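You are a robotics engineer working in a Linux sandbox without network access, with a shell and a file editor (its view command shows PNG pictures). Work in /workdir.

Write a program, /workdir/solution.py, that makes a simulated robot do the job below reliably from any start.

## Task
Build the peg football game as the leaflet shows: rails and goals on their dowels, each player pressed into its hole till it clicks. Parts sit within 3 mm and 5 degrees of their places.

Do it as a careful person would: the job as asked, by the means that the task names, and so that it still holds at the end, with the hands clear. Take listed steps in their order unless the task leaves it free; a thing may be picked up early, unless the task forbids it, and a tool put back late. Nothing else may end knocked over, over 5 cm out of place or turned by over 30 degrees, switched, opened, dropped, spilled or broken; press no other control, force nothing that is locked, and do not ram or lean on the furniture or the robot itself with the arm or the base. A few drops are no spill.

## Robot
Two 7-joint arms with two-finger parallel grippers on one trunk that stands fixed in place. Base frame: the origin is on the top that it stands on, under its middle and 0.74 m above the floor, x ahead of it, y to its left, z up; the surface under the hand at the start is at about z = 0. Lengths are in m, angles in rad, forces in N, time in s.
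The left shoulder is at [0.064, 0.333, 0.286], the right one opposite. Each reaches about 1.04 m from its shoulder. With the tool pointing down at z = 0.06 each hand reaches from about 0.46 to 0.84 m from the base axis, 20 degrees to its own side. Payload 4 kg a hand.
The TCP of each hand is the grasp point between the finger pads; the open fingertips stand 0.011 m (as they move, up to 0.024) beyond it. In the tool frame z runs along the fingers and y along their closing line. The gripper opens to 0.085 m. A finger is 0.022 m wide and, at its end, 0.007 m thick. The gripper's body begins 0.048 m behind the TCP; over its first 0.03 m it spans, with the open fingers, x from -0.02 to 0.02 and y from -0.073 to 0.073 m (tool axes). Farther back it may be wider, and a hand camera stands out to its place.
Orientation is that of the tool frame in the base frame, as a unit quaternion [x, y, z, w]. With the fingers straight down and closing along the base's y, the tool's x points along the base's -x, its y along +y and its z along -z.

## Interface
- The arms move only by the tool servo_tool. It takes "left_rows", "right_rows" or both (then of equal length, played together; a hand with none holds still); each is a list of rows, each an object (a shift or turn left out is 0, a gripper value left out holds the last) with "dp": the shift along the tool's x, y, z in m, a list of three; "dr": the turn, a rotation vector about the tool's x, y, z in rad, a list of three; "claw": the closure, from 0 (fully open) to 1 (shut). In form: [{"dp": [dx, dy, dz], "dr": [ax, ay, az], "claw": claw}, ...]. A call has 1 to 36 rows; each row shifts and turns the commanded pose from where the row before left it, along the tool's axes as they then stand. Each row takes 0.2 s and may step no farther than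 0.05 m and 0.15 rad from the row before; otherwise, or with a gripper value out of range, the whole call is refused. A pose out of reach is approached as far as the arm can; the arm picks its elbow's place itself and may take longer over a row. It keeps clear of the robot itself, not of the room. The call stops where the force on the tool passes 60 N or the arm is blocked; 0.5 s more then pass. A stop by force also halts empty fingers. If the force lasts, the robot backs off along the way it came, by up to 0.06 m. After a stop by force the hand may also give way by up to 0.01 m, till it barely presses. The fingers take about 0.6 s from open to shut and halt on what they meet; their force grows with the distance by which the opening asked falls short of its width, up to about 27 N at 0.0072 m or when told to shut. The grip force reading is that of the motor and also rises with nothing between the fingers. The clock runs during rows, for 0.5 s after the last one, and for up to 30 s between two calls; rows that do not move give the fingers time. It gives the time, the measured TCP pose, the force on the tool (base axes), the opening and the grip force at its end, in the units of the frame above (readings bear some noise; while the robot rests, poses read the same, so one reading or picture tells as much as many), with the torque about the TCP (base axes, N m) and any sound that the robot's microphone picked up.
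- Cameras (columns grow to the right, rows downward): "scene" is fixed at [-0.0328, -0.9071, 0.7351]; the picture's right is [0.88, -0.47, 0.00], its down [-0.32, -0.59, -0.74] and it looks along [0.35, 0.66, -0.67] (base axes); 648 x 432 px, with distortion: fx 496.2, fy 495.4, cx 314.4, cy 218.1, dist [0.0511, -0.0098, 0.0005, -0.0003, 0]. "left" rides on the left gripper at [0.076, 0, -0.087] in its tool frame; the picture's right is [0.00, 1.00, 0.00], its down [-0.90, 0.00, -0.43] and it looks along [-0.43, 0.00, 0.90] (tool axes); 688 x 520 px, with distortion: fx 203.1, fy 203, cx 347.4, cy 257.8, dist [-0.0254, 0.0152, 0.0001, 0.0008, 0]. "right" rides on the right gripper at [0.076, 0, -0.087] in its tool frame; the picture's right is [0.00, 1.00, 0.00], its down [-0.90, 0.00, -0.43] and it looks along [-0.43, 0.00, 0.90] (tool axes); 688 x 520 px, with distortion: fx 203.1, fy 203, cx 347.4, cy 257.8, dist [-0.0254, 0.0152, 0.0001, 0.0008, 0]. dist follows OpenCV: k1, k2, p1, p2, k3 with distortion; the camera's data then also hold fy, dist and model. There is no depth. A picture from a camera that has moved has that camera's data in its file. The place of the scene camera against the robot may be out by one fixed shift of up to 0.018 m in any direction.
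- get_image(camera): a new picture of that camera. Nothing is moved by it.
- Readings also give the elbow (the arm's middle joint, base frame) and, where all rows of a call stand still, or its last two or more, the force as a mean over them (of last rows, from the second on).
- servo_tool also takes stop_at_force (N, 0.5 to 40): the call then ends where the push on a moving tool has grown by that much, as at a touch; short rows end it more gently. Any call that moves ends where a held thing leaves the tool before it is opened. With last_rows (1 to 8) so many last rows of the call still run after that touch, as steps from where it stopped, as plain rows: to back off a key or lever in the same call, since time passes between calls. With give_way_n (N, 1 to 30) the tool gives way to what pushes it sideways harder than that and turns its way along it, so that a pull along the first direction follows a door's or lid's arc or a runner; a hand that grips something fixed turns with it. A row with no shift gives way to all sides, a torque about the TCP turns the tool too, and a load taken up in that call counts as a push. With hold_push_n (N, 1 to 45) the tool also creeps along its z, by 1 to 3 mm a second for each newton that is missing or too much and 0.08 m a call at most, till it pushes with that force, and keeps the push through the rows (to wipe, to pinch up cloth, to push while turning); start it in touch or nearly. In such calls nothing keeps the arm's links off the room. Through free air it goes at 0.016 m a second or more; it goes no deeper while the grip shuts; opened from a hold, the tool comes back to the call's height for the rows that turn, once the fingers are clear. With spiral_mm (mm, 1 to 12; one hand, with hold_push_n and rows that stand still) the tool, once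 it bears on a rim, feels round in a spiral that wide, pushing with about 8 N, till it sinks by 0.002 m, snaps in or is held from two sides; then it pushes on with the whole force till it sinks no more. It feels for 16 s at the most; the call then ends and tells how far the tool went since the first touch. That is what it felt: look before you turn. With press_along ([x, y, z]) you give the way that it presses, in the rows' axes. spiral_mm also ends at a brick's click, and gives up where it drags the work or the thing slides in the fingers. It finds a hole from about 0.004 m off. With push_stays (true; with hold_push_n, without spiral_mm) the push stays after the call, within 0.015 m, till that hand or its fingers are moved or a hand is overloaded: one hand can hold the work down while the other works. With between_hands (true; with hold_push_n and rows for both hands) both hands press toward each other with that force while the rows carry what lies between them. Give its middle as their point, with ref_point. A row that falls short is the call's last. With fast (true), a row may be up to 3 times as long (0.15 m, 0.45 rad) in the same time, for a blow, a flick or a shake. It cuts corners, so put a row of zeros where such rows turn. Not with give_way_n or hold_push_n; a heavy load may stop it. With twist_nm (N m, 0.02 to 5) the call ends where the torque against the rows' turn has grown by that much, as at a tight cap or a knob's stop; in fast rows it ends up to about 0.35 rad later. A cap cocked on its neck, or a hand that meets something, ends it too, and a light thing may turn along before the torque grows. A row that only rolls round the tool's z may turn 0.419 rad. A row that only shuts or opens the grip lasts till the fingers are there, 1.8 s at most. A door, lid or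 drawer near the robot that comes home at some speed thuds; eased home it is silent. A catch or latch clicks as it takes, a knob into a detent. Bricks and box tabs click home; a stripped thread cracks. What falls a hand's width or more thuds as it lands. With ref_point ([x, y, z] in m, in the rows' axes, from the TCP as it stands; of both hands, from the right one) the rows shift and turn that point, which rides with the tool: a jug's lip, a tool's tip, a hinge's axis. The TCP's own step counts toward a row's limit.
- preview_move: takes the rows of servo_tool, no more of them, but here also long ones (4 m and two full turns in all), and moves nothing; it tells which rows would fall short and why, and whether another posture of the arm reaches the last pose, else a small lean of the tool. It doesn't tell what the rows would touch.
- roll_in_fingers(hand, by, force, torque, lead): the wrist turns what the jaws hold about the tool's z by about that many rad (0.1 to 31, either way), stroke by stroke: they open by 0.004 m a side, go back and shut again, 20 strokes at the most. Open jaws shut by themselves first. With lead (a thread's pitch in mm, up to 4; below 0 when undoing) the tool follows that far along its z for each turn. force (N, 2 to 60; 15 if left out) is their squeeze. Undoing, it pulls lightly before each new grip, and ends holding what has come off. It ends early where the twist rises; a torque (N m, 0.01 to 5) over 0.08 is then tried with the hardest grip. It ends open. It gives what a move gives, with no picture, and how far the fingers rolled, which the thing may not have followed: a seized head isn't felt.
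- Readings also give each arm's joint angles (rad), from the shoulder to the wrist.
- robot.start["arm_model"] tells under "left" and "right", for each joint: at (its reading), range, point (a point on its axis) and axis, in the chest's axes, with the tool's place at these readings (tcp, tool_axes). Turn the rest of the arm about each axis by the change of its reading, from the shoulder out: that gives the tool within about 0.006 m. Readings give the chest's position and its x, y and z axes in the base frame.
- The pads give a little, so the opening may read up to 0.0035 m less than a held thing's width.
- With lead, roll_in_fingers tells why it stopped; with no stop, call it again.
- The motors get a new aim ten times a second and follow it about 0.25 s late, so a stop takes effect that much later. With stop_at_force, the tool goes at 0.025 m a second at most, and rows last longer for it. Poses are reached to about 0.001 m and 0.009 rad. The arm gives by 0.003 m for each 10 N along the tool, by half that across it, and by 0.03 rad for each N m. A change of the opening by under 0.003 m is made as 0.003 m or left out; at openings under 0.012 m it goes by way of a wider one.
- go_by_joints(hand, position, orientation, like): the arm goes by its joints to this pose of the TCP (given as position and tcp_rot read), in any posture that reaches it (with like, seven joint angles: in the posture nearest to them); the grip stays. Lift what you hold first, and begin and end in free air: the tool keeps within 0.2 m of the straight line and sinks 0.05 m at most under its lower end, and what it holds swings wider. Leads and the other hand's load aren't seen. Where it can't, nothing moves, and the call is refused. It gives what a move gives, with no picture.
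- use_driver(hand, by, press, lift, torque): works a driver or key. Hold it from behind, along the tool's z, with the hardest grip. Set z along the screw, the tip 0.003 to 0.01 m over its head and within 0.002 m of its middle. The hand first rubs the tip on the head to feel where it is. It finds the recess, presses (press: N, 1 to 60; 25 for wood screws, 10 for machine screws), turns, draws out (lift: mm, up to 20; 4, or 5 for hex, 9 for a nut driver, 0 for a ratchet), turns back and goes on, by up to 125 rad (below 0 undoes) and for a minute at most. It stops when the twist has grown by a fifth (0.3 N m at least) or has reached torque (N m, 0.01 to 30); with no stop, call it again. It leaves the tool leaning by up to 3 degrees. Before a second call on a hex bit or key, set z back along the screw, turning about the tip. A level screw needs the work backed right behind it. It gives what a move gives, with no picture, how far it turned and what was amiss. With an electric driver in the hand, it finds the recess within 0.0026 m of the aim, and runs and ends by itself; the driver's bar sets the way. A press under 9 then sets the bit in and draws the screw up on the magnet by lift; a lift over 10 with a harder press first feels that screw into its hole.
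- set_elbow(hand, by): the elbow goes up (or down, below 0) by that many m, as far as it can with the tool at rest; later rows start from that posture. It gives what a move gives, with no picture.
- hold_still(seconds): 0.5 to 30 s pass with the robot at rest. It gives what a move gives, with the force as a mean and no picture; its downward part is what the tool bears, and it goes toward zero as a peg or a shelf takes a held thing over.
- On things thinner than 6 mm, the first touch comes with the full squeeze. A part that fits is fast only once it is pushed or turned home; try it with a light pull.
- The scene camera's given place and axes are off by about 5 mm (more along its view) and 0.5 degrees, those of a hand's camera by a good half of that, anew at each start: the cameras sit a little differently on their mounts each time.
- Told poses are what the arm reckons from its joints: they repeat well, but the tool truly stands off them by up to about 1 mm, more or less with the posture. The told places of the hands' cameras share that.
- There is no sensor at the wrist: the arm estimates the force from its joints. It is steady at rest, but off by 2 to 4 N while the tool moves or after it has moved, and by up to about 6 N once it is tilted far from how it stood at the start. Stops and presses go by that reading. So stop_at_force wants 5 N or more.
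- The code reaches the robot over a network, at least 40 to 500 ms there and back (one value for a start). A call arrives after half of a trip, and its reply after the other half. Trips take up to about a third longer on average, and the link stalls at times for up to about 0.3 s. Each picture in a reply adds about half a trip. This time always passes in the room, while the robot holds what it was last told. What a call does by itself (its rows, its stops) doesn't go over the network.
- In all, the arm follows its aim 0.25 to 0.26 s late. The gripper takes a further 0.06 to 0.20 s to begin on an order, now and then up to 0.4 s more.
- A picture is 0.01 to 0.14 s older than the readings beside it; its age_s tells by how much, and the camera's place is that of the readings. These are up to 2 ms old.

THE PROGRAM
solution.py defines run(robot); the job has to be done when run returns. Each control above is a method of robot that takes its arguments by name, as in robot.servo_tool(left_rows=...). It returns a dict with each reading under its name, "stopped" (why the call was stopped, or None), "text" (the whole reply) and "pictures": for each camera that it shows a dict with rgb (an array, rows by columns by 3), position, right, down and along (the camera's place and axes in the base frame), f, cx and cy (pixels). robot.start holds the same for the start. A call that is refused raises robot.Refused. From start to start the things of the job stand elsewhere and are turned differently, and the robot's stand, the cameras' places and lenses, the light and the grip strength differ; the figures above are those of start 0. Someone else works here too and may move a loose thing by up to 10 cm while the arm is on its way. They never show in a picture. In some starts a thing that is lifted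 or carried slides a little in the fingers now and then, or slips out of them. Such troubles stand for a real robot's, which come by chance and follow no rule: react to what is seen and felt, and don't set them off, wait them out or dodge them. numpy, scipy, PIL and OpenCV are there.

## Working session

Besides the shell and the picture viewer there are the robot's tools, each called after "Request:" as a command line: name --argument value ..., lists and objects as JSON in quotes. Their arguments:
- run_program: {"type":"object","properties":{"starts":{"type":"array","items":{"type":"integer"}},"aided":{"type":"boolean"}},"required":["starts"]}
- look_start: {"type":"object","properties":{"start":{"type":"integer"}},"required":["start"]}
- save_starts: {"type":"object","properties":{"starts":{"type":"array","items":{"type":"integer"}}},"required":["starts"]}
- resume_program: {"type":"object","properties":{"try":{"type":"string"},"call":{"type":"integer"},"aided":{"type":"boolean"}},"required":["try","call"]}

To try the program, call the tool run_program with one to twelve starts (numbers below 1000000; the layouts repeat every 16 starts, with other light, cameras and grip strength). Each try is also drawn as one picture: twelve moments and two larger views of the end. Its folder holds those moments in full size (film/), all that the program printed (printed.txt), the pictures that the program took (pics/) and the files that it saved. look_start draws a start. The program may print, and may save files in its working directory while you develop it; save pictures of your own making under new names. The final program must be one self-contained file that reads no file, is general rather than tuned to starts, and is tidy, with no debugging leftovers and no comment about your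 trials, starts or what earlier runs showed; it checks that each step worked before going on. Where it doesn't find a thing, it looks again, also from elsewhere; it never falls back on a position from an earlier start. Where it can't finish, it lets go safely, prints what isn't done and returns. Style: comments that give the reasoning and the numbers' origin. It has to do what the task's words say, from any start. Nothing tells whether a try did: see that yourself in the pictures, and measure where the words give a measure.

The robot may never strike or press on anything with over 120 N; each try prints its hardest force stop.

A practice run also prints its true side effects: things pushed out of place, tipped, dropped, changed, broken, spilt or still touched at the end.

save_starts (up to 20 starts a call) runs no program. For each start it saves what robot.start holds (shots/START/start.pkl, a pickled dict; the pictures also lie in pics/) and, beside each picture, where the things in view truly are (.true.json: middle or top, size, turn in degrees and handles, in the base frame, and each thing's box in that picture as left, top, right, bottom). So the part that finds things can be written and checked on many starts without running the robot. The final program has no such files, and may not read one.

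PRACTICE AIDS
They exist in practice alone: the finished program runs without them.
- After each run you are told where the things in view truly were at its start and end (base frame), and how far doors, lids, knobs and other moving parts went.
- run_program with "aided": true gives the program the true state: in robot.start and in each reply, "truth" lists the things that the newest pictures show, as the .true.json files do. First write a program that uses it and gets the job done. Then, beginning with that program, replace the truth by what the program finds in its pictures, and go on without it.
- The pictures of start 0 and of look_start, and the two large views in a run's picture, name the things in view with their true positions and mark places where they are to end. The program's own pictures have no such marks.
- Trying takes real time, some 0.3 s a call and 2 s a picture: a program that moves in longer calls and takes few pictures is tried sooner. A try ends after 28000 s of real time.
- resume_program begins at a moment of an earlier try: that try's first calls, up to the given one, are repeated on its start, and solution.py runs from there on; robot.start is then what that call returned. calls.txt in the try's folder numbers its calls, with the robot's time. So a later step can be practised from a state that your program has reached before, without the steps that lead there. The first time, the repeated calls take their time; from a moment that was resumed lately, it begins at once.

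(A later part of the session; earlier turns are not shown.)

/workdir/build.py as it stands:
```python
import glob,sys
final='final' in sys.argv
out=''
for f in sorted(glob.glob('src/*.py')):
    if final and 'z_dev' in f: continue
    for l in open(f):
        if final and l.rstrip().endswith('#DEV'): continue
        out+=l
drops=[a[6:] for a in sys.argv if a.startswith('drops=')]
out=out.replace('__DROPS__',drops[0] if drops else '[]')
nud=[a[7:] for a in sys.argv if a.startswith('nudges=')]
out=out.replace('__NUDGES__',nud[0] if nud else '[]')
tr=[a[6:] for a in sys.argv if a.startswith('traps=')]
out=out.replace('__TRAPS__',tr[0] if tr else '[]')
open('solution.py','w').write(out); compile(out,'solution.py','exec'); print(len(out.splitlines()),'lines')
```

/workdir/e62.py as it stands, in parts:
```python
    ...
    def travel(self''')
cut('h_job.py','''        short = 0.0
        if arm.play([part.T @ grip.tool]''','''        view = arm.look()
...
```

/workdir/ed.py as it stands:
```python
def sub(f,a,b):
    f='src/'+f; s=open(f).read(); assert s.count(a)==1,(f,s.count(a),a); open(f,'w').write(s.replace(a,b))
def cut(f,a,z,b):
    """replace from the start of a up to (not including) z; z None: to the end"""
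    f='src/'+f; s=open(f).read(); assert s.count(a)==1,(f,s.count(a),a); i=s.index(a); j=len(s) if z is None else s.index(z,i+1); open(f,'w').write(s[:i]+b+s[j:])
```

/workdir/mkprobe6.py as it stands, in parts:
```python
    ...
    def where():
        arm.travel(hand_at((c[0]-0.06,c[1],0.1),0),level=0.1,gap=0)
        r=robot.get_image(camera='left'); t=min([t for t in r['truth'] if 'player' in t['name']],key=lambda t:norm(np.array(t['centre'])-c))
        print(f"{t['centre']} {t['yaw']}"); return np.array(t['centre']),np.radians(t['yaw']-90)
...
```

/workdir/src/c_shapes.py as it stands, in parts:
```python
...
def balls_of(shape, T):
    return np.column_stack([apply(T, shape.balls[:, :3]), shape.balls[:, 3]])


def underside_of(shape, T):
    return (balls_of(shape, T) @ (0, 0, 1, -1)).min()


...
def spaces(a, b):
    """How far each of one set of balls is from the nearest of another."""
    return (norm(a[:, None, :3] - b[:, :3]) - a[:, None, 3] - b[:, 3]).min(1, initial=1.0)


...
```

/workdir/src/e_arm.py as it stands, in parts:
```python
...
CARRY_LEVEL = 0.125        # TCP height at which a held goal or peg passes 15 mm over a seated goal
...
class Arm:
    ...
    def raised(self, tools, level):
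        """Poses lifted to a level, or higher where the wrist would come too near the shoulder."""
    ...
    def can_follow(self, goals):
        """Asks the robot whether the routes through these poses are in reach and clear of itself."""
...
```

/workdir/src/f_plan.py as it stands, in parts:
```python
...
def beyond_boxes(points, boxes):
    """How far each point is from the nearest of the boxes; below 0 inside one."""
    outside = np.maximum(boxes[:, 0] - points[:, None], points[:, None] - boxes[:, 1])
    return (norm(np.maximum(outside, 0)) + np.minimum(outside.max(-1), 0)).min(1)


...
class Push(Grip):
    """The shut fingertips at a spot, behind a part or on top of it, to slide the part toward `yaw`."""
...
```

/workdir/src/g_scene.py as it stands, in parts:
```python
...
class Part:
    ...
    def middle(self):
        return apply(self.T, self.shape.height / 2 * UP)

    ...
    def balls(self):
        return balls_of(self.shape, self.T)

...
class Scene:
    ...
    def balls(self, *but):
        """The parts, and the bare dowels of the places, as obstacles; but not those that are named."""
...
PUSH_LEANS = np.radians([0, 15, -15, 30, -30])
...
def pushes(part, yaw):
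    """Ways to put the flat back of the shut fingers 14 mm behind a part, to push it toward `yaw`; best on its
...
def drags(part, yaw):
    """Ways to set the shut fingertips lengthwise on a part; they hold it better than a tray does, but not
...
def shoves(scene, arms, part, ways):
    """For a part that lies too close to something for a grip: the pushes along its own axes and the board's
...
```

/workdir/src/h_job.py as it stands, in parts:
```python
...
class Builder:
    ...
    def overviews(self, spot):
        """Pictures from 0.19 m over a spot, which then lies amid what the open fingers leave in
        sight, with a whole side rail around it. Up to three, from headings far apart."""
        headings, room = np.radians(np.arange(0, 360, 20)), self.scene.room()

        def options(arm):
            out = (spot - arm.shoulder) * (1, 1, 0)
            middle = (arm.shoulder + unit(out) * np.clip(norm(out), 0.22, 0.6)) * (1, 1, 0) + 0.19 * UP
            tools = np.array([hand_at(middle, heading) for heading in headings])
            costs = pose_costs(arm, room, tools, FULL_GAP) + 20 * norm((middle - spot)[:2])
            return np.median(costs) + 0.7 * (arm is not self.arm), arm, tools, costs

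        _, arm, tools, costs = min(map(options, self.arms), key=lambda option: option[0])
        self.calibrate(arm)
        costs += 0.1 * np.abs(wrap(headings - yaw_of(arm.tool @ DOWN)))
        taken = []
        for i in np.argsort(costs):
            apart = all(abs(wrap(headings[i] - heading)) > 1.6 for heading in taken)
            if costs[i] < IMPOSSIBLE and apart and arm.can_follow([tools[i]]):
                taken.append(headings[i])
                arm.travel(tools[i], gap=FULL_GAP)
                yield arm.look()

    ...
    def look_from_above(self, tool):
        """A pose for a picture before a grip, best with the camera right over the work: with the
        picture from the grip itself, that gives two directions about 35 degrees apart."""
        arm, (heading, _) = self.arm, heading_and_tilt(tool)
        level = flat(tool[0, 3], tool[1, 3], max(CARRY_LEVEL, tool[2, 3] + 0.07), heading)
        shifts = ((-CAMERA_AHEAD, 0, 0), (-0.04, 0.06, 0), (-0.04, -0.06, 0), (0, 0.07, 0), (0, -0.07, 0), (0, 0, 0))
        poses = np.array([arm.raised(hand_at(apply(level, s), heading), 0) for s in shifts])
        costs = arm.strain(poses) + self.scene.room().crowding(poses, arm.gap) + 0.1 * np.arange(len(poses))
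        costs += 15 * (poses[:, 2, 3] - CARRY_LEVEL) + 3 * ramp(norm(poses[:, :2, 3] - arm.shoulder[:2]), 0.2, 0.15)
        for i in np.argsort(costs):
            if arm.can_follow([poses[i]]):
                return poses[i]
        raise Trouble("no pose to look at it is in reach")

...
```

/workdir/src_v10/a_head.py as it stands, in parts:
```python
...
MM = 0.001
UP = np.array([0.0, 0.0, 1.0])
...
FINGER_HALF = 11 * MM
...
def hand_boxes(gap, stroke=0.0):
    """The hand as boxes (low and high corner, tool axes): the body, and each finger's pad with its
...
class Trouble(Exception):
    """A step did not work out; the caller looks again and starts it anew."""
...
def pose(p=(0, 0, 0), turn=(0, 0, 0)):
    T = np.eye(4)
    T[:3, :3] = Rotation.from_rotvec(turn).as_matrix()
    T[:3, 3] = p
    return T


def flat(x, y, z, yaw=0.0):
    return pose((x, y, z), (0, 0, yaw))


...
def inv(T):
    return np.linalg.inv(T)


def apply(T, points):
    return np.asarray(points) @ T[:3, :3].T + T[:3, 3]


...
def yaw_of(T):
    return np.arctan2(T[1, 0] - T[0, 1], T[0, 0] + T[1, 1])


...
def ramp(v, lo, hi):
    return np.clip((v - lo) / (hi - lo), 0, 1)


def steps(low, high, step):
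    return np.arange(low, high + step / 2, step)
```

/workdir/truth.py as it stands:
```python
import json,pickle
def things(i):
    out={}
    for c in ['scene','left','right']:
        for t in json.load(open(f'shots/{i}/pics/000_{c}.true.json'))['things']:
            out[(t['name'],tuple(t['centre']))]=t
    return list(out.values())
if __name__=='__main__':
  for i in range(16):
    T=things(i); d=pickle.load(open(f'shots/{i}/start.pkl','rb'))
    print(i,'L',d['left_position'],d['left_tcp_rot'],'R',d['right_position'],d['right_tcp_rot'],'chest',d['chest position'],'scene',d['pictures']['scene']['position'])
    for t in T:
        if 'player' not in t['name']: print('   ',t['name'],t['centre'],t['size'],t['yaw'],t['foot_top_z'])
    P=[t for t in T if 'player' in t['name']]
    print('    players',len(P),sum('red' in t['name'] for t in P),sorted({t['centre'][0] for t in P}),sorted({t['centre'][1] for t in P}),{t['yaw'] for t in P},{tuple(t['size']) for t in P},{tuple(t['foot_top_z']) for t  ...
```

```bash
cd /workdir && diff -u src_v10/g_scene.py src/g_scene.py; diff -u src_v10/c_shapes.py src/c_shapes.py;  diff -u src_v10/d_find.py src/d_find.py; grep -n underside src/*.py; cat t18.py; cat x42.py; cat src/z_dev.py | sed -n 95,161p
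```

```text
--- src_v10/g_scene.py	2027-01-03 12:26:12.755207945 +0000
+++ src/g_scene.py	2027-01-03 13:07:52.286278918 +0000
@@ -43,11 +43,15 @@
     def balls(self):
         return balls_of(self.shape, self.T)
 
-    def shows(self, view, best):
+    @property
+    def underside(self):
+        return underside_of(self.shape, self.T)
+
+    def shows(self, view, best, least=0.6):
         """Whether a fit in a picture is of this part. A rail that was pushed along itself still fits with
         its long edges, but not with its holes. Those of a fallen one may face sideways, or be lit from below."""
         by_edges_alone = self.shape.sort != "rail" or self.stray
-        return best.share > 0.6 and (by_edges_alone or has_holes(view, self.shape, best.T, if_hidden=True))
+        return best.share > least and (by_edges_alone or has_holes(view, self.shape, best.T, if_hidden=True))
 
     def update(self, T, view):
         """Takes over a new measure, turned like the last one unless the picture shows a goal's net.
@@ -201,9 +205,12 @@
         # The stand is behind the board and the trays; what was dropped later tells nothing of it.
         edge = apply(self.board, corners([(np.append(-BOARD_HALF, 0), np.append(BOARD_HALF, 0))]))[:, 0].max()
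         farthest = max([edge + 0.01] + [balls_of(*home)[:, 0].max() for home in self.homes])
-        trays = list(self.trays.values())
-        balls = np.concatenate([self.balls(*but)] + [rim_balls(*tray) for tray in trays])
-        return Room([(self.board, BOARD_HALF)] + self.rack() + trays, balls, farthest)
+        blocks, trays = [(self.board, BOARD_HALF)] + self.rack(), list(self.trays.values())
+        edges = [(shifted(floor, (TRAY_RIM - TRAY_FLOOR) * UP), half) for floor, half in trays]
+        # The fingers pass a block's edge only on the way to a part that lies lower.
+        edges += [(top, half) for top, half in blocks
+                  if any(part.middle[2] < top[2, 3] for part in self.loose if part.stray and part in but)]
+        return Room(blocks + trays, np.concatenate([self.balls(*but)] + [edge_balls(*top) for top in edges]), farthest)
 
     def stops(self, part):
         """Free and level poses in which to set a part down for a while. A player stands on its peg or lies,
@@ -294,26 +301,34 @@
     return found
 
 
-def pushes(part, room, yaw):
-    """Ways to put the flat back of the shut fingers 14 mm behind a part, 4 mm over its underside, to
-    push it toward `yaw`. Beside a wall they have to keep off its middle line."""
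-    frame = flat(*part.middle[:2], 0, yaw)
+def pushes(part, yaw):
+    """Ways to put the flat back of the shut fingers 14 mm behind a part, to push it toward `yaw`; best on its
+    middle line and 4 mm over its underside. Beside a wall they have to keep off that, and a narrow gap
+    takes only a corner of leaning fingers. A lying player is low enough for them to slant along the way."""
+    frame, swept = flat(*part.middle[:2], 0, yaw), hand_boxes(0)[1:3] * (1, 100, 1)
     (x, y, z), radius = apply(inv(frame), part.balls[:, :3]).T, part.balls[:, 3]
-    for aside in np.array([0, -4, 4, -8, 8]) * MM:
+    slants = np.radians([0, 20, -20] if part.shape.sort == "player" else [0])
+    stances = [pose(7 * MM * abs(slant) * UP, (0, slant, 0)) @ flat(0, 0, 0, heading)
+               for slant in slants for heading in (-np.pi / 2, np.pi / 2)]
+    for aside, rise in itertools.product(steps(-12, 12, 3) * MM, steps(0, 6, 3) * MM):
         rear = np.where(np.abs(y - aside) < FINGER_HALF + radius + 3 * MM, x - radius, np.inf)
-        spot = frame @ pose((rear.min() - 21 * MM, aside, 0))
-        spot[2, 3] = max((z - radius)[rear < rear.min() + 6 * MM].min(), room.ground(spot[:3, 3], 0)) + 4 * MM
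-        for heading, lean in itertools.product((-np.pi / 2, np.pi / 2), PUSH_LEANS):
-            yield Push(part, spot @ flat(0, 0, 0, heading), lean, yaw, abs(aside) / (4 * MM), on_top=False)
+        spot = frame @ pose((rear.min() - 21 * MM, aside, (z - radius)[rear < rear.min() + 0.012].min() + 4 * MM + rise))
+        for stance, lean in itertools.product(stances, PUSH_LEANS):
+            push = Push(part, spot @ stance, lean, yaw, (abs(aside) + rise) / (4 * MM), on_top=False)
+            # Fingers that cover little of the part may pass over it or by it.
+            cover = (radius - beyond_boxes(apply(inv(push.tool), part.shape.balls[:, :3]), swept)).max()
+            if cover > 3 * MM:
+                push.cost += 4 * ramp(cover, 8 * MM, 3 * MM)
+                yield push
 
 
 def drags(part, yaw):
-    """Ways to set the shut fingertips lengthwise on a part, as their rubber holds better than the ground.
-    A goal would topple, and a player would roll unless it is drawn along itself."""
+    """Ways to set the shut fingertips lengthwise on a part; they hold it better than a tray does, but not
+    than the table. A goal would topple, and a player would roll unless it is drawn along itself."""
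     sort = part.shape.sort
     along = part.T[:2, 0 if sort == "rail" else 2]
     heading = np.arctan2(along[1], along[0])
-    if sort == "rail" or sort == "player" and abs(np.sin(heading - yaw)) < 0.3:
+    if part.underside > TRAY_FLOOR / 2 and (sort == "rail" or sort == "player" and abs(np.sin(heading - yaw)) < 0.3):
         low, high = part.shape.boxes[0 if sort == "rail" else 1]
         top = apply(part.T, (low + high) / 2) + UP / np.abs(2 * part.T[2, :3] / (high - low)).max()
         for aside, turn, lean in itertools.product((0, -4 * MM, 4 * MM), (0, np.pi), PUSH_LEANS):
@@ -322,8 +337,8 @@
 
 
 def shoves(scene, arms, part, ways):
-    """For a part that lies too close to something for a grip: the pushes along its own axes and the
-    board's that slide it to where one of the ways can begin. Each is a hand, a push and its way."""
+    """For a part that lies too close to something for a grip: the pushes along its own axes and the board's
+    that slide it to where one of the ways can begin, or without any, just aside. Each is a hand, a push and its way."""
     shape, room = part.shape, scene.room(part)
 
     def ground_and_space(T):
@@ -338,14 +353,21 @@
     for yaw in np.add.outer([np.arctan2(*level_axis[::-1]), yaw_of(scene.board)], np.arange(4) * np.pi / 2).flat:
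         path = np.array([shifted(part.T, distance * flat(0, 0, 0, yaw)[:3, 0]) for distance in steps(0, 240, 5) * MM])
         poses = list(itertools.takewhile(slides_to, path[:-3]))[3::3]
-        onward = np.min([best_turns(arm, grip, room, shape, poses, taking=True)[0] + grip.cost + way.cost
-                         for (arm, grip), way in ways.items()], 0) if poses else [np.inf]
-        if min(onward) == np.inf:
+        onward = np.arange(len(poses)) / 3
+        if ways and poses:
+            onward += np.min([best_turns(arm, grip, room, shape, poses, taking=True)[0] + grip.cost + way.cost
+                              for (arm, grip), way in ways.items()], 0)
+        if onward.min(initial=np.inf) == np.inf:
             continue
-        for arm, push in itertools.product(arms, [*pushes(part, room, yaw), *drags(part, yaw)]):
-            # From behind, the fingers go one step farther than the part, which they do not touch at first.
-            first = 1 if push.on_top else 2
-            ends = path[::3][:first + len(poses)]
-            costs = np.maximum.accumulate(pose_costs(arm, room, ends @ push.tool, 0))[first:]
-            costs += onward + np.arange(len(poses)) / 6
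-            yield arm, push, Way(costs.min() + DETOUR, ends[first + costs.argmin()])
+        moves, ends = [*pushes(part, yaw), *drags(part, yaw)], path[::3][:onward.argmin() + 3]
+        tools = np.array([push.tool for push in moves])
+        for arm in arms:
+            costs = np.zeros((len(moves), len(ends)))
+            for i, end in enumerate(ends):
+                open_ = costs[:, i] < np.inf
+                costs[open_, i:] = np.maximum(costs[open_, i], pose_costs(arm, room, end @ tools[open_], 0))[:, None]
+            for push, row in zip(moves, costs):
+                # From behind, the fingers go one step farther than the part, which they do not touch at first.
+                first = 1 if push.on_top else 2
+                totals = row[first:][:len(ends) - 2] + onward[:len(ends) - 2]
+                yield arm, push, Way(totals.min() + DETOUR, ends[first + totals.argmin()])
--- src_v10/c_shapes.py	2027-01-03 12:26:12.755148995 +0000
+++ src/c_shapes.py	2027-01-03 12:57:21.121777464 +0000
@@ -187,11 +187,14 @@
     return np.column_stack([apply(T, shape.balls[:, :3]), shape.balls[:, 3]])
 
 
-def rim_balls(floor, half):
-    """A tray's rim, 4 mm thick, as a row of balls along its top."""
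-    ends = [np.append((half - 2 * MM) * signs, TRAY_RIM - TRAY_FLOOR - 2.5 * MM)
-            for signs in ((1, 1), (1, -1), (-1, -1), (-1, 1))]
-    points = apply(floor, joined([segment(ends[i - 1], ends[i], 6 * MM) for i in range(4)])[0])
+def underside_of(shape, T):
+    return (balls_of(shape, T) @ (0, 0, 1, -1)).min()
+
+
+def edge_balls(top, half):
+    """The upper edge of a block, or of a tray's rim (4 mm thick), as a row of balls."""
+    ends = [np.append((half - 2 * MM) * signs, -2.5 * MM) for signs in ((1, 1), (1, -1), (-1, -1), (-1, 1))]
+    points = apply(top, joined([segment(ends[i - 1], ends[i], 6 * MM) for i in range(4)])[0])
     return np.column_stack([points, np.full(len(points), 2.5 * MM)])
 
 
--- src_v10/d_find.py	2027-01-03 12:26:12.755161295 +0000
+++ src/d_find.py	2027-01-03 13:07:52.286634508 +0000
@@ -209,7 +209,7 @@
 
 
 def find_fallen(views, shape, known):
-    """The best fit of a part that lies in any way and is none of the known things (balls), or None."""
+    """The best fit of a part that lies in any way, above the table and not in the known things (balls); or None."""
     guesses, found, player = [], [], shape.sort == "player"
     for view, (size, colour, ways) in itertools.product(views, shape.marks):
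         size = np.array(size) * MM
@@ -217,7 +217,7 @@
             guesses += poses_under(views, view, shape, strip, size, ways)
 
     def is_new(T):
-        return np.median(spaces(balls_of(shape, T), known)) > -2 * MM
+        return underside_of(shape, T) > -10 * MM and np.median(spaces(balls_of(shape, T), known)) > -2 * MM
 
     tilt = 0.1 if shape.sort == "goal" else 0.03
     for T in [T for _, T in sorted(guesses, key=lambda guess: -guess[0]) if is_new(T)][:10]:
src/c_shapes.py:102:    """A part made of boxes, with two upright holes for dowels. Its frame lies in its underside."""
src/c_shapes.py:182:        """Its holes go right through, so top and underside look alike."""
src/c_shapes.py:190:def underside_of(shape, T):
src/d_find.py:220:        return underside_of(shape, T) > -10 * MM and np.median(spaces(balls_of(shape, T), known)) > -2 * MM
src/g_scene.py:47:    def underside(self):
src/g_scene.py:48:        return underside_of(self.shape, self.T)
src/g_scene.py:306:    middle line and 4 mm over its underside. Beside a wall they have to keep off that, and a narrow gap
src/g_scene.py:331:    if part.underside > TRAY_FLOOR / 2 and (sort == "rail" or sort == "player" and abs(np.sin(heading - yaw)) < 0.3):
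# planner for players that lie low beside walls (trenches, tray rims), in the 16 layouts
exec(open('t15.py').read().split("if __name__")[0])
def setup(i,k,rng):
    b=layout(i); sc=b.scene
    rails=[p for p in sc.loose if p.shape.sort=='rail']; side=[p for p in rails if p.shape.name=='side rail']; outer=max(side,key=lambda p:p.T[1,3]); yaw=(yaw_of(outer.T)+np.pi/2)%np.pi-np.pi/2
    sc.trays['teal']=(flat(*outer.T[:2,3],TRAY_FLOOR,yaw)@pose((0,-0.0725,0)),np.array([0.162,0.11]))
    rk,half=sc.rack()[0]; yaw=(yaw_of(rk)+np.pi/4)%(np.pi/2)-np.pi/4
    sc.trays['orange']=(flat(*rk[:2,3],TRAY_FLOOR,yaw)@pose((0.0635,0.0,0)),np.array([0.1485,0.105]))
    for p in sc.places[:k]:
        ps=sc.parts(p.shape); sc.loose.remove(ps[rng.integers(len(ps))]); p.filled=True
    return b
def case(seed):
    rng=np.random.default_rng(seed); i=seed%16; k=rng.integers(12); b=setup(i,k,rng); sc=b.scene
    place=sc.places[k]; ps=sc.parts(place.shape); part=ps[rng.integers(len(ps))]; room=sc.room(part); shape=part.shape
    A,B=part.T[:2,3],(sc.board@place.seat)[:2,3]
    pts=np.array([(0,y*r,z) for z,r in ((-10,4),(-5,4),(0,7.5),(7,7.5),(14,7.5),(21,7.5),(27,5.6),(33,1)) for y in (-1,0,1)])*MM
    def at(x,y,h): 
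        g=room.ground(np.array([x,y,0]),0); return flat(x,y,g,h)@pose((11*MM,0,7.5*MM),(0,-np.pi/2,0))
    def free(T):
        g=room.ground(apply(T,pts),0)
        return g.max()<5*MM and np.ptp(g)<MM and (norm(apply(T,pts)[:,None,:2]-room.balls[room.balls[:,2]<0.02,:2])-room.balls[room.balls[:,2]<0.02,3]).min()>0
    while True:
        p=A+rng.random()*(B-A)+rng.normal(size=2)*0.05; h=rng.uniform(0,6.283)
        if p[0]<0.13 or p[0]>0.47: continue
        if rng.random()<0.6: h=rng.choice([yaw_of(sc.board),yaw_of(sc.trays['orange'][0])])+rng.integers(4)*np.pi/2+rng.normal()*0.08
        if free(at(*p,h)): break
    d=np.array([-np.sin(h),np.cos(h)])*MM
    for _ in range(rng.integers(60)):
        if free(at(*(p+d),h)) and 0.13<p[0]<0.47: p=p+d
    part.T=shape.right_way_up(at(*p,h)); part.stray=True
    return b,place,part,f"#{seed} L{i} k{k} {(p/MM).round()} z{part.T[2,3]/MM:.0f} h{np.degrees(h)%360:.0f}:"
def best(b,place,part):
    sc=b.scene; ways=ways_by_stops(sc,b.arms,part,straight_ways(sc,b.arms,place)); return b.options([part],ways) or b.options([part],{},True)
def tell(o):
    cost,arm,grip,part,T,way=o
    if isinstance(grip,Push):
        m=way.T[:3,3]-part.T[:3,3]; t=T@grip.tool; return f" [{cost:.0f} {arm.name[0]} {'DRAG' if grip.on_top else 'PUSH'} {(m[:2]/MM).round()} t{np.degrees(tilt_of(t@DOWN)):.0f} {grip.kind}]"
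    return f" [{cost:.0f} {arm.name[0]} GRIP {grip.kind[0][2]}/{grip.opening/MM:.0f}]"
if __name__=='__main__':
  for seed in range(int(sys.argv[1]),int(sys.argv[2])):
    b,place,part,s=case(seed); t0=time.time(); O=best(b,place,part)
    print(s+(tell(O[0]) if O else ' NONE')+f' {time.time()-t0:.0f}s',flush=True)
from rp import *
for run in sorted(glob.glob('keep/'+sys.argv[1])):
  r=Run(run[5:]); txt=open(r.d+'/notes.txt').read().splitlines()
  for i,l in enumerate(txt):
    m=re.match(r'\[(\d+) \d+s p(\d+)\] shoved',l)
    if not m: continue
    pl=[k for k in txt[:i] if '] plan' in k][-1]
    if 'True)' in pl or 'player' not in pl: continue
    c,p=int(m[1]),int(m[2]); h=r.P[p-1][1]
    k=re.search(r'board \w+ (\S+) \[(.*?)\]',pl); est=np.array(k[2].split(),float)*MM
    near=lambda p,e:min([t for t in r.truth(p) if 'player' in t['name']] or [dict(centre=[9,9,9],yaw=0)],key=lambda t:norm(np.array(t['centre'])-e))
    t=near(p,est); C=np.array(t['centre'])
    j=[j for j in range(r.P[p-1][0],c+1) if 'stop_at_force' in r.L[j][1]][0]
    tp=lambda j:pose(r.L[j][2][h+'_position'],Rotation.from_quat(r.L[j][2][h+'_tcp_rot']).as_rotvec())
    A,B=tp(j),tp(c); d=B[:3,3]-A[:3,3]
    if norm(d)<0.002: continue
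    pad=np.array([[(-0.011,-0.0065,-0.01),(0.011,0.0065,0.0228)]])
    cov=max((7.5*MM-beyond_boxes(apply(inv(shifted(A,s*unit(d))),C[None]),pad))[0] for s in steps(0,0.08,0.002))
    low=apply(A,corners(pad))[:,2].min()
    t2=min([near(q,C+d/2) for q in range(p+1,min(p+4,len(r.P)))],key=lambda t:norm(np.array(t['centre'])-C-d/2)+10*(t['centre'][2]>C[2]+0.006))
    print(run[9:],c,'cost',k[1],'tilt',round(np.degrees(tilt_of(A@DOWN))),'slant',round(np.degrees(np.arcsin(A[:3,2]@unit(d)))),'true cover',round(cov/MM,1),'low',round((low-C[2]+0.0075)/MM,1),'est z err',round((est[2]-C[2])/MM,1),'went',round(norm(d)/MM),'player went',round(norm(np.array(t2['centre'])-C)/MM))
            sc.note_trays(list(b.overviews(part.middle))); room = sc.room(part); sc.trays = trays; found = []

            def space(T):
                B = balls_of(shape, T)
                if room.ground(B[:, :3], 4 * MM).max() > 6 * MM or room.ground(B[:, :3], 0).min() < 2 * MM: return -1
                return (beyond_boxes(apply(inv(T), room.balls[:, :3]), shape.boxes) - room.balls[:, 3]).min()
            for _ in range(60):
                yaw = rng.uniform(-np.pi, np.pi) if shape.sort == 'goal' else yaw_of(old) + np.pi / 2 * rng.choice([-1, 1]) + rng.uniform(-1, 1) * (0.8 if shape.name == 'end rail' else 0.04)
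                d = flat(0, 0, 0, yaw)[:3, 0]; k = 0
                while k < 110 and space(shifted(old, k * MM * d)) > 0: k += 1
                k -= rng.uniform(1, 11)
                if 20 < k < 100:
                    top = apply(old, shape.height * UP); h = yaw_of(old)
                    for arm, turn, lean in itertools.product(b.arms, (0, np.pi), PUSH_LEANS[:1] if shape.sort == 'goal' else PUSH_LEANS):
                        push = Push(part, flat(*top, h + turn) @ pose((-np.sign(lean) * FINGER_HALF, 0, 0)), lean, yaw, 0, True)
                        found.append((pose_costs(arm, room, np.array([old, shifted(old, k * MM * d)]) @ push.tool, 0).max(), arm, push, k * MM * d))
                    if min(f[0] for f in found) < 20: break
            if found and min(f[0] for f in found) < 20:
                _, arm, part.grip, move = min(found, key=lambda f: f[0]); b.calibrate(arm); n = len(b.losses)
                try: b.shove(part, Way(0, shifted(old, move)))
                except Trouble as t: print("PRACTICE NUDGE", shape.name, move / MM, t)
                del b.losses[n:]; b.sought = None; part.T = old
                if part not in sc.loose: sc.loose.append(part)
        return carry(place)
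    b.carry = moved_first


TRAPS = __TRAPS__


def trapping(b):
    if not TRAPS: return
    rng = np.random.default_rng(2 + int(abs(b.robot.start['pictures']['scene']['f']) * 1000) % 100000)
    sc = b.scene; todo = [sc.places[i] for i in TRAPS]; places = list(todo); put = b.put; trays = {}

    def dropping(place, seat):
        if place not in todo: return put(place, seat)
        todo.remove(place); arm, part = b.arm, b.load; known = dict(sc.trays); sc.trays = trays; room = sc.room(); sc.trays = known
        kind = len(todo) % 4; rack = sc.rack()[0][0][:3, 3]
        for n in range(3000):
            p = np.array([rng.uniform(0.2, 0.42), rng.uniform(rack[1], sc.board[1, 3] + (0.25 if kind == 0 else 0)), 0])
            g = room.ground(p, 4 * MM)
            if n < 2000 and kind == 0 and p[1] < sc.board[1, 3]: continue
            if g > 5 * MM or (g > MM) != (kind == 2) or norm(room.balls[:, :2] - p[:2]).min() < 9 * MM: continue
            tool = hand_at((0, 0, 0), rng.uniform(-3.14, 3.14), rng.choice([-0.45, 0.45]))
            tool = shifted(tool, p + (0.055 if kind == 2 else 0.04) * UP - apply(tool @ part.held, 0 * UP))
            if pose_costs(arm, room, [tool], 0.03)[0] < 5 and arm.can_follow([tool]): break
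        else: return put(place, seat)
        b.bring(arm.raised(tool, CARRY_LEVEL)); arm.go([tool]); arm.set_gap(0.03)
        arm.go([arm.raised(arm.aim, 0.125)]); arm.set_gap(0)
        raise Trouble("PRACTICE DROP")

    def build():
        for sort in ('player', 'rail'):
            sc.note_trays(list(b.overviews(np.mean([p.middle for p in sc.loose if p.shape.sort == sort], 0) + (0.04 * (sort == 'player'), 0, 0))))
        trays.update(sc.trays); sc.trays = {}
        for place in places:
            for _ in range(12):
                if not place.done: b.attempt(place.name, b.fill, place)
        note("STRAYS LEFT", [(p.shape.name, p.middle / MM) for p in sc.loose if p.stray], [p.done for p in places])
        for place in sc.places: place.done = True
    plans = b.plans

    def strays_only(place):
        strays = any(p.stray for p in sc.parts(place.shape))
        return (o for o in plans(place) if not (strays and o[5].place and not o[3].stray))
    b.put, b.build, b.plans = dropping, build, strays_only
```

```bash
cd /workdir && cp -r src src_v11 && cat > e63.py <<'EOF'
from ed import *
# A
sub('h_job.py','''        """A pose for a picture before a grip, best with the camera right over the work: with the
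        picture from the grip itself, that gives two directions about 35 degrees apart."""''',
'''        """A pose for a picture before a grip, best with the camera right over the work: with the picture from
        the grip itself, that gives two directions about 35 degrees apart. Else it is taken on the way down."""''')
sub('h_job.py','''        for i in np.argsort(costs):
            if arm.can_follow([poses[i]]):
                return poses[i]
        raise Trouble("no pose to look at it is in reach")
''','''        return next((T for T in poses[np.argsort(costs)] if arm.can_follow([T])), arm.raised(tool, CARRY_LEVEL))
''')
# B
sub('g_scene.py','''    @property
    def underside(self):
        return underside_of(self.shape, self.T)

''','')
cut('g_scene.py','def drags(part, yaw):','def shoves(','''def drags(part, yaw):
    """Ways to set the shut fingertips lengthwise on a rail, as their rubber holds better than a tray does.
    A goal would topple, and a round player gives them too little hold."""
    if part.shape.sort == "rail":
        low, high = part.shape.boxes[0]
        top = part.middle + UP / np.abs(2 * part.T[2, :3] / (high - low)).max()
        for aside, turn, lean in itertools.product((0, -4 * MM, 4 * MM), (0, np.pi), PUSH_LEANS):
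            spot = flat(*top, yaw_of(part.T) + turn) @ pose((-np.sign(lean) * FINGER_HALF, aside, 0))
            yield Push(part, spot, lean, yaw, 0.5 + abs(aside) / (2 * MM), on_top=True)


''')
sub('c_shapes.py','''def underside_of(shape, T):
    return (balls_of(shape, T) @ (0, 0, 1, -1)).min()


''','')
sub('d_find.py','''        return underside_of(shape, T) > -10 * MM and np.median(spaces(balls_of(shape, T), known)) > -2 * MM
''','''        balls = balls_of(shape, T)
        return (balls[:, 2] - balls[:, 3]).min() > -10 * MM and np.median(spaces(balls, known)) > -2 * MM
''')
# C
cut('g_scene.py','def pushes(part, yaw):','def drags(','''def pushes(part, yaw):
    """Ways to put the flat back of the shut fingers 14 mm behind a part, to push it toward `yaw`; best on its
    middle line and 4 mm over its underside. Beside a wall they have to keep off that, and a narrow gap takes
    only a corner of leaning fingers. A lying player is low enough for them to slant along the way instead."""
    frame, swept = flat(*part.middle[:2], 0, yaw), hand_boxes(0)[1:3] * (1, 100, 1)
    (x, y, z), radius = apply(inv(frame), part.balls[:, :3]).T, part.balls[:, 3]
    slants = np.radians([20, -20] if part.shape.sort == "player" else [])
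    stances = [(pose(7 * MM * abs(slant) * UP, (0, slant, 0)) @ flat(0, 0, 0, heading), lean)
               for slant, lean in [(0, lean) for lean in PUSH_LEANS] + [(slant, 0) for slant in slants]
               for heading in (-np.pi / 2, np.pi / 2)]
    for aside, rise in itertools.product(steps(-12, 12, 3) * MM, steps(0, 6, 3) * MM):
        rear = np.where(np.abs(y - aside) < FINGER_HALF + radius + 3 * MM, x - radius, np.inf)
        underside = (z - radius)[rear < rear.min() + 0.012].min()
        spot = frame @ pose((rear.min() - 21 * MM, aside, underside + 4 * MM + rise))
        for stance, lean in stances:
            push = Push(part, spot @ stance, lean, yaw, (abs(aside) + rise) / (4 * MM), on_top=False)
            # Fingers that cover little of the part may pass over it or by it.
            cover = (radius - beyond_boxes(apply(inv(push.tool), part.shape.balls[:, :3]), swept)).max()
            if cover > 3 * MM:
                push.cost += 4 * ramp(cover, 8 * MM, 3 * MM)
                yield push


''')
EOF
python3 e63.py && sed -n 95,210p src/c_shapes.py && grep -n "def yaw_of" -A4 src/a_head.py && python3 build.py && cp final_030.py.txt /tmp/f030.txt; cat t17.py | head -40; sed -n 1,60p t15.py
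```

```text
        side = unit(np.cross(sight, UP + 1e-6))
        pieces.append(arc(self.head * UP, self.head_radius, np.radians(np.arange(0, 181, 12)),
                          side, np.cross(side, sight)))
        return joined(pieces)


class Blocks:
    """A part made of boxes, with two upright holes for dowels. Its frame lies in its underside."""
    reaches = (4, 2.5, 1.5)
    measure = staticmethod(find_edges)
    hole_radius = 3.35 * MM

    def __init__(self, boxes, holes, spacing):
        self.boxes = np.array(boxes, float) * MM
        self.holes = np.array(holes, float) * MM
        self.joints = self.holes * (1, 1, 0)
        self.size = self.boxes[0, 1] - self.boxes[0, 0]
        self.height, self.lever = self.size[2], norm(self.joints[0])
        self.balls = np.array([(*middle, 4 * MM) for box in self.boxes for middle in itertools.product(
            *[np.linspace(lo + 4 * MM, hi - 4 * MM, int((hi - lo) / 0.012) + 1) for lo, hi in box.T])])
        pieces, faces = [], []
        for middles, side in ((self.holes, UP), (self.joints, -UP)):
            pieces += [arc(middle, self.hole_radius, np.radians(np.arange(0, 360, 30))) for middle in middles]
            faces += [side, side]
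        for box in self.boxes:
            for face in itertools.product((-1, 0, 1), repeat=3):
                if face.count(0) == 1:
                    ends = np.where(face, np.where(np.array(face) > 0, box[1], box[0]), box)
                    pieces.append(segment(*ends, min(spacing, norm(ends[1] - ends[0]) / 5)))
                    faces.append(face)
        self.points, self.along = joined(pieces)
        self.faces = np.repeat(faces, [len(points) for points, _ in pieces], 0)

    def contour(self, eye, up):
        # The edges of a face that lies on the ground drown in the contact shadow.
        seen = (self.faces * up).min(1) > -0.9
        seen &= ~behind_boxes(eye, self.points, self.boxes + np.array([[0.3], [-0.3]]) * MM)
        return self.points[seen], self.along[seen]


class Goal(Blocks):
    name, sort, colour, turns = "goal", "goal", "white", [0]
    apart, slope, sure = 20 * MM, 8 * MM, 0.72

    def __init__(self):
        super().__init__([((-11, -32, 0), (11, 32, 40)), ((-8, 31, 0), (8, 46, 8)), ((-8, -46, 0), (8, -31, 8))],
                         [(0, -39, 8), (0, 39, 8)], 3 * MM)
        self.tops = self.height * UP[None]
        self.marks = [((60, width), "white", rolled(range(0, 360, 20), 20, np.pi / 2)) for width in (24, 42)]

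    def patches(self, T):
        return [("white", np.array(list(itertools.product((-7, 7), (-29, 29), (6, 34)))) * MM)]

    def right_way_up(self, T):
        return T


class HeldGoal(Goal):
    """A goal in the air, known to have its mouth toward -x: its lower edges show, and so does the frame
    of the mouth, 4 mm thick. Without that, a fit may take the crossbar's lower edge for the roof's."""

    def contour(self, eye, up):
        x = np.sign(eye[0])
        edges = [((8 * x, 32 * y, 0), (8 * x, 46 * y, 0)) for y in (-1, 1)]
        if x > 0:
            edges += [((11, -32, 0), (11, 32, 0))]
        else:
            edges += [((-11, -28, 36), (-11, 28, 36))]
            edges += [((-11, 28 * y, 0), end) for y in (-1, 1) for end in ((-11, 28 * y, 36), (-11, 32 * y, 0))]
        return joined([super().contour(eye, up)] + [segment(*np.array(edge) * MM, 3 * MM) for edge in edges])


class Rail(Blocks):
    sort, colour, turns = "rail", "wood", [0, np.pi]
    apart, slope, sure = 13 * MM, 60 * MM, 0.8

    def __init__(self, name, end, hole):
        super().__init__([((-end, -7, 0), (end, 7, 20))], [(-hole, 0, 20), (hole, 0, 20)], 6 * MM)
        self.name = name
        # A fingertip's edge would catch in a hole and lever the rail off, so the whole tip keeps clear of it.
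        self.tops = self.holes - (FINGER_HALF + 5 * MM) * unit(self.joints)
        self.marks = [((2 * end - 20, width), "brown", rolled(range(0, 180, 20), 10)) for width in (14, 20)]

    def patches(self, T):
        return [("brown", np.array([(x * self.size[0], 0, 10 * MM) for x in np.linspace(-0.47, 0.47, 12)]))]

    def right_way_up(self, T):
        """Its holes go right through, so top and underside look alike."""
        return T @ pose(self.height * UP, (np.pi, 0, 0)) if T[2, 2] < 0 else T


def balls_of(shape, T):
    return np.column_stack([apply(T, shape.balls[:, :3]), shape.balls[:, 3]])


def edge_balls(top, half):
    """The upper edge of a block, or of a tray's rim (4 mm thick), as a row of balls."""
    ends = [np.append((half - 2 * MM) * signs, -2.5 * MM) for signs in ((1, 1), (1, -1), (-1, -1), (-1, 1))]
    points = apply(top, joined([segment(ends[i - 1], ends[i], 6 * MM) for i in range(4)])[0])
    return np.column_stack([points, np.full(len(points), 2.5 * MM)])


def spaces(a, b):
    """How far each of one set of balls is from the nearest of another."""
    return (norm(a[:, None, :3] - b[:, :3]) - a[:, None, 3] - b[:, 3]).min(1, initial=1.0)


PITCH, HELD_GOAL = Pitch(), HeldGoal()
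SHAPES = {shape.name: shape for shape in (Player("red"), Player("blue"), Goal(),
                                          Rail("end rail", 110, 75), Rail("side rail", 150.5, 110))}


117:def yaw_of(T):
118-    return np.arctan2(T[1, 0] - T[0, 1], T[0, 0] + T[1, 1])
119-
120-
121-def tilt_of(T):
2452 lines
# planner chains for random nudges of rails and goals in the 16 layouts
exec(open('t15.py').read().split("if __name__")[0])
rng=np.random.default_rng(int(sys.argv[1])); N=int(sys.argv[2])
for it in range(N):
    i=rng.integers(16); b=layout(i); sc=b.scene; k=rng.choice([12,12,13,14,14,15,16,16,17])
    rails=[p for p in sc.loose if p.shape.sort=='rail']; side=[p for p in rails if p.shape.name=='side rail']; outer=max(side,key=lambda p:p.T[1,3]); yaw=(yaw_of(outer.T)+np.pi/2)%np.pi-np.pi/2
    sc.trays['teal']=(flat(*outer.T[:2,3],TRAY_FLOOR,yaw)@pose((0,-0.0725,0)),np.array([0.162,0.11]))
    rk,half=sc.rack()[0]; yaw=(yaw_of(rk)+np.pi/4)%(np.pi/2)-np.pi/4
    sc.trays['orange']=(flat(*rk[:2,3],TRAY_FLOOR,yaw)@pose((0.0635,0.0,0)),np.array([0.1485,0.105]))
    for p in sc.places[:k]:
        ps=sc.parts(p.shape); sc.loose.remove(ps[rng.integers(len(ps))]); p.filled=True
    place=sc.places[k]; ps=sc.parts(place.shape); part=ps[rng.integers(len(ps))]; room=sc.room(part); shape=part.shape
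    for _ in range(5000):
        a=rng.uniform(0,6.3); d=rng.uniform(0.02,0.1); T=shifted(part.T,(d*np.cos(a),d*np.sin(a),0))@flat(0,0,0,rng.normal()*(0.15 if k<14 else 0.01))
        B=balls_of(shape,T)[:,:3]
        if room.ground(B,4*MM).max()>6*MM or room.ground(B,0).min()<2*MM: continue
        sp=(beyond_boxes(apply(inv(T),room.balls[:,:3]),shape.boxes)-room.balls[:,3]).min()
        if 0<sp<0.012 or (k<14 and sp>0 and room.ground(B,14*MM).max()>6*MM): break
    s=f"L{i} {k} {shape.name} by {((T-part.T)[:2,3]/MM).round()} sp {sp/MM:.0f}:"; part.T=T; t0=time.time(); easy=True
    for place in sc.places[k:14 if k<14 else 18]:
        for _ in range(5):
            o=next(b.plans(place),None)
            if o is None: s+=' NO PLAN'; easy=False; break
            cost,arm,grip,part,T,way=o; b.arm=arm; easy&=bool(way.place) and cost<13
            if isinstance(grip,Push):
                m=way.T[:3,3]-part.T[:3,3]; s+=f" [{cost:.0f} {arm.name[0]} {'DRAG' if grip.on_top else 'PUSH'} {part.shape.name[0]} {(m[:2]/MM).round()} t{np.degrees(tilt_of(T@grip.tool@DOWN)):.0f}]"; part.T=shifted(part.T,m-15*MM*unit(m)*(not grip.on_top)); continue
            s+=f" [{cost:.0f} {arm.name[0]} {part.shape.name[0]}{grip.kind[0][0]}/{grip.opening/MM:.0f}"+('' if way.place else ' stop')+']'
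            if way.place: sc.loose.remove(part); break
            part.T=way.T; part.stray=True
        else: s+=' LOOP'
        place.filled=True
    print('ok' if easy else s+f' {time.time()-t0:.0f}s',flush=True)
# nominal planning over the 16 layouts, from the parts found in earlier runs
exec(open('rp.py').read())
from truth import things
import time
cv2.setNumThreads(1)
class Rb:
    def preview_move(s,**k): return {'text':'ok'}
def layout(i):
    sc=Scene(); t=[t for t in things(i) if 'board' in t['name']][0]
    d=[d for d in sorted(glob.glob('runs/01[4567]*'))[::-1] if int(d.split('start')[1])%16==i and glob.glob(d+'/log.pkl')][0]
    txt=open((glob.glob(d+'/notes.txt')+[d+'/printed.txt'])[0]).read()
    for m in re.findall(r'found (\w+(?: \w+)?) \[(.*?)\] (-?\d+)',txt):
        s=SHAPES[m[0]]; T=flat(*np.array(m[1].split(),float)*MM,np.radians(int(m[2])))
        if sum(h is s for h,_ in sc.homes)<sum(p.shape is s for p in sc.places) and all(norm(T[:2,3]-H[:2,3])>0.012 for _,H in sc.homes): sc.homes.append((s,T)); sc.loose.append(Part(s,T))
    sc.board=flat(*t['centre'][:2],BOARD_TOP,np.radians(t['yaw']))
    st=pickle.load(open(d+'/log.pkl','rb'))[0][2]
    Rb.start=st; b=Builder.__new__(Builder); b.robot=Rb(); b.arms=[Arm(b.robot,'right'),Arm(b.robot,'left')]; b.arm=b.arms[0]; b.scene=sc
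    return b
if __name__=='__main__':
  for i in map(int,sys.argv[1:]):
    b=layout(i); sc=b.scene; out=[]; t0=time.time()
    for p in sc.places:
        o=next(b.plans(p),None)
        if o is None: out.append('NONE'); p.filled=True; continue
        cost,arm,grip,part,T,way=o[:6]; b.arm=arm
        w=[X@grip.tool for X in (T,way.T)]; w=[X[:3,3]-WRIST_TO_TCP*X[:3,2] for X in w]
        d=min(norm((x-arm.shoulder*(1,-1,1))[:2]) for x in w)
        out.append(f"{arm.name[0]}{cost:.0f}/{np.degrees(tilt_of(T@grip.tool@DOWN)):.0f}"+(f"(d{d*1000:.0f})" if d<0.19 else '')+('' if way.place else 'STOP'))
        sc.loose.remove(part); p.filled=True
    print(i,len(sc.homes),' '.join(out),f'{time.time()-t0:.0f}s',flush=True)
```

```bash
cd /workdir && (timeout 560 python3 t15.py 0 1 2 3 4 5 6 7 8 9 10 11 12 13 14 15 > o1.txt 2>&1 &) ; timeout 560 python3 t17.py 1 40 > o2.txt 2>&1; cat o1.txt; grep -c '^ok' o2.txt; grep -v '^ok' o2.txt | cut -c1-250
```

```text
0 18 r0/0 r0/8 r0/0 r0/0 r0/8 r0/15 r0/0 r0/0 r0/0 r0/8 r0/8 r0/8 r0/8 r0/10 r1/8 r1/8 r0/8 r1/22 6s
1 18 r0/0 r0/0 r0/0 r0/8 r0/15 r0/15 r0/8 r0/15 r0/0 r0/0 r0/8 r0/8 r0/0 r2/10 r1/8 r1/0 r0/15 r0/0 6s
2 18 r0/0 r0/0 r0/0 r0/8 r0/15 r0/15 r0/8 r0/15 r0/0 r0/0 r0/8 r0/8 r0/0 r1/15 r1/8 r1/0 r0/15 r0/0 6s
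3 18 r0/0 r0/0 r0/0 r0/8 r0/15 r0/15 r0/8 r0/15 r0/8 r0/0 r0/8 r0/8 r0/0 r1/15 r12/8 r1/0 r1/22 r0/0 6s
4 18 r0/0 r0/0 r0/0 r0/8 r0/8 r0/15 r0/0 r0/8 r0/0 r0/0 r0/8 r0/8 r0/0 r0/10 r1/8 r1/8 r0/15 r1/8 6s
5 18 r0/0 r0/0 r0/0 r0/8 r0/15 r1/22 r0/15 r0/0 r0/8 r0/8 r0/8 r0/8 r1/8 r3/20 r3/8 r1/8 r0/0 r0/8 6s
6 18 r0/0 r0/0 r0/0 r0/8 r0/15 r1/15 r0/0 r0/8 r0/0 r0/0 r0/8 r0/8 r0/0 r2/8 r1/8 r1/0 r0/15 r4/0 6s
7 18 r0/15 r0/15 r0/8 r0/0 r0/0 r0/15 r0/0 r0/0 r0/0 r0/8 r0/8 r0/8 r5/20 r0/0 r1/0 r1/8 r0/0 r0/15 6s
8 18 r0/0 r0/0 r0/0 r0/8 r0/8 r0/15 r0/8 r0/15 r0/8 r0/0 r0/8 r0/8 r0/0 r1/10 r1/8 r1/0 r1/22 r0/0 6s
9 18 r0/0 r0/0 r0/0 r0/8 r0/8 r0/15 r0/8 r0/0 r0/8 r0/8 r0/8 r0/8 r0/0 r2/20 r1/0 r1/0 r0/0 r0/8 6s
10 18 r0/0 r0/8 r0/8 r0/15 r0/15 r1/15 r0/0 r0/0 r0/0 r0/8 r0/8 r1/22 r0/0 r2/0 r3/10 l2/0 l0/0 l0/8 6s
11 18 r0/0 r0/8 r0/8 r0/15 r0/15 r1/15 r0/0 r0/0 r0/0 r0/8 r0/8 r1/22 r1/0 l5/10 l4/0 l2/22 l0/8 l0/0 6s
12 18 r0/0 r0/0 r0/0 r0/8 r0/8 r0/15 r0/0 r0/8 r0/0 r0/0 r0/8 r0/8 r0/0 r0/10 r1/8 r1/8 r0/15 r0/8 7s
13 18 r0/0 r0/0 r0/0 r0/8 r0/15 r0/15 r0/8 r0/15 r0/8 r0/0 r0/8 r0/8 r0/0 r3/20 r1/8 r1/0 r0/15 r0/0 6s
14 18 r0/0 r0/0 r0/0 r0/8 r0/8 r0/15 r0/8 r0/8 r0/0 r0/0 r0/8 r0/8 r0/0 r1/10 r1/8 r1/0 r0/15 r0/0 6s
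15 18 r0/0 r0/0 r0/0 r0/8 r0/15 r0/15 r0/8 r0/15 r0/8 r0/0 r0/8 r0/8 r0/0 r1/8 r1/8 r1/0 r1/22 r0/0 6s
30
L7 14 end rail by [-7. 80.] sp 7: [6 r DRAG e [  0. -15.] t0] [1 r e70/28] [6 r DRAG e [ -0. -30.] t0] [1 r e-62/28] [0 r s0/28] [0 r s0/28] 23s
L7 14 end rail by [  1. -32.] sp 6: [6 r DRAG e [-0. 30.] t0] [1 r e70/28] [1 r e-62/28] [0 r s0/28] [0 r s0/28] 17s
L5 15 end rail by [-1. 26.] sp 9: [6 r DRAG e [  2. -30.] t0] [1 r e62/28] [0 r s0/28] [0 r s0/28] 9s
L14 16 side rail by [ -3. -72.] sp 4: [5 r DRAG s [ 0. 30.] t0] [0 r s0/28] [0 r s0/28] 14s
L9 14 end rail by [19. 80.] sp 7: [6 r DRAG e [  0. -15.] t0] [1 r e-62/28] [6 r DRAG e [  0. -30.] t0] [1 r e62/28] [0 r s0/28] [0 r s0/28] 26s
L6 14 end rail by [31. 34.] sp 1: [1 r e-62/28] [7 r DRAG e [  1. -30.] t15] [1 r e62/28] [0 r s0/28] [4 r s0/28] 10s
L10 14 end rail by [-14. -35.] sp 2: [10 l DRAG e [ 1. 30.] t30] [3 l e-70/28] [2 l e62/28] [0 l s0/28] [0 l s0/28] 11s
L0 14 end rail by [ 21. -10.] sp 10: [1 r e-62/28] [6 r DRAG e [-0. 15.] t0] [1 r e-62/28] [0 r s0/28] [1 r s0/28] 10s
L5 14 end rail by [17. 23.] sp 10: [3 r e62/28] [6 r DRAG e [  2. -30.] t0] [1 r e70/28] [0 r s0/28] [0 r s0/28] 9s
L3 14 end rail by [ 1. 82.] sp 5: [1 r e-62/28] [6 r DRAG e [  2. -30.] t0] [1 r e62/28] [1 r s0/28] [0 r s0/28] 8s
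```

```bash
cd /workdir && sed -n 55,94p src/z_dev.py | cut -c1-220; python3 build.py 'traps=[2,3,4,5]'; cat nt2.py; du -sh runs keep; df -h /workdir | tail -1
```

```text
        if place not in todo: return put(place, seat)
        todo.remove(place); arm, part = b.arm, b.load
        end = shifted(b.scene.board @ seat @ inv(part.held), 0.02 * UP)
        way = arm.route(arm.aim, end, arm.roll)[0]; u = rng.random(); wide = min(FULL_GAP, part.grip.width + 0.02)
        if u < 0.15: way = [arm.raised(arm.aim, rng.uniform(0.07, 0.125))]
        elif u < 0.9: way = way[:max(2, int(len(way) * rng.uniform(0.1, 0.95)))]
        else: way = way[:-1] + [shifted(end, rng.uniform(0, 0.06) * UP)]
        if len(way) > 3 and u < 0.9:
            arm.go(way[:-3]); rows = rows_between(arm.aim, way[-3:]); rows[1]['claw'] = float(1 - wide / FULL_GAP)
            arm.read(b.robot.servo_tool(**{arm.name + '_rows': rows})); arm.aim = way[-1]
        else:
            arm.go(way); arm.set_gap(wide)
        arm.go([arm.raised(arm.aim, 0.125)]); arm.set_gap(0)
        raise Trouble("PRACTICE DROP")

    def build():
        for step in b.scene.steps:
            for place in step:
                for _ in range(ATTEMPTS):
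                    if not place.done: b.attempt(place.name, b.fill, place)
        return False
    b.put, b.build = dropping, build


def snapshot(sc, views, shapes):
    SNAPS.append(dict(p=CLOCK[2], n=len(views), call=CLOCK[0], shapes=[s.name for s in shapes], board=sc.board, filled=[p.filled for p in sc.places],
                      loose=[(p.shape.name, p.T, p.stray, p.faced) for p in sc.loose], homes=[(s.name, T) for s, T in sc.homes], trays=dict(sc.trays), tried=list(sc.tried)))


NUDGES = __NUDGES__


def nudging(b):
    if not NUDGES: return
    rng = np.random.default_rng(1 + int(abs(b.robot.start['pictures']['scene']['f']) * 1000) % 100000)
    sc = b.scene; todo = [sc.places[i] for i in NUDGES]; carry = b.carry

    def moved_first(place):
        if place in todo and sc.parts(place.shape):
            todo.remove(place); part = sc.parts(place.shape)[rng.integers(len(sc.parts(place.shape)))]; old = part.T; trays = dict(sc.trays); shape = part.shape
2452 lines
import sys,re,glob
run=sys.argv[1]; a=int(sys.argv[2]) if len(sys.argv)>2 else 0; z=int(sys.argv[3]) if len(sys.argv)>3 else 10**9
d=(glob.glob(f'keep/{run}')+glob.glob(f'runs/{run}'))[0]; out=''
q=lambda s:re.sub(r'\[ ','[',re.sub(r'[\s,]+',' ',re.sub(r'(\d)\.\d*',r'\1',s)))
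for l in open(d+'/notes.txt'):
    m=re.match(r'\[(\d+) \d+s p(\d+)\] (.*)',l)
    if not m or not a<=int(m[1])<=z: continue
    t=m[3]
    if 'PRACTICE' in t: out+=f'\n== {m[1]} DROP'
    elif t.startswith('fallen?'):
        k=re.search(r'(\d\.\d+) \d+ (\[.*\]) (\S+) (\S+)',t); out+=f' <{k[1]} {q(k[2])} {k[3]} {k[4]}>' if k else ' <->'
    elif t.startswith('found') and out: out+=' <'+q(t[6:])+'>'
    elif t.startswith('plan'):
        k=re.search(r'board (\w)\w+ (\S+) (\[.*?\]) grip (.*) (\S+) tilts \[ ?(\d+).*? to (.*)',t)
        out+=f'\n {m[1]} p{m[2]} {k[1]} c{q(k[2])} {q(k[3])} {q(k[4])} t{k[6]} '+(q(re.search(r'\[.*\]',k[7])[0]) if '[' in k[7] else 'place')
    elif t.startswith('shoved'): out+=' shoved '+q(re.search(r'\[.*?\]',t)[0])
    elif t.startswith(('short','STRAYS','DROPPED')): out+=' '+q(t)
    elif t.startswith('##') and 'had to be pushed' not in t: out+=' #'+t.split(': ',1)[-1].replace('the red player ','')[:50]
print(out)
6.5G	runs
8.7G	keep
/dev/vda        252G   26G   57G  31% /
```

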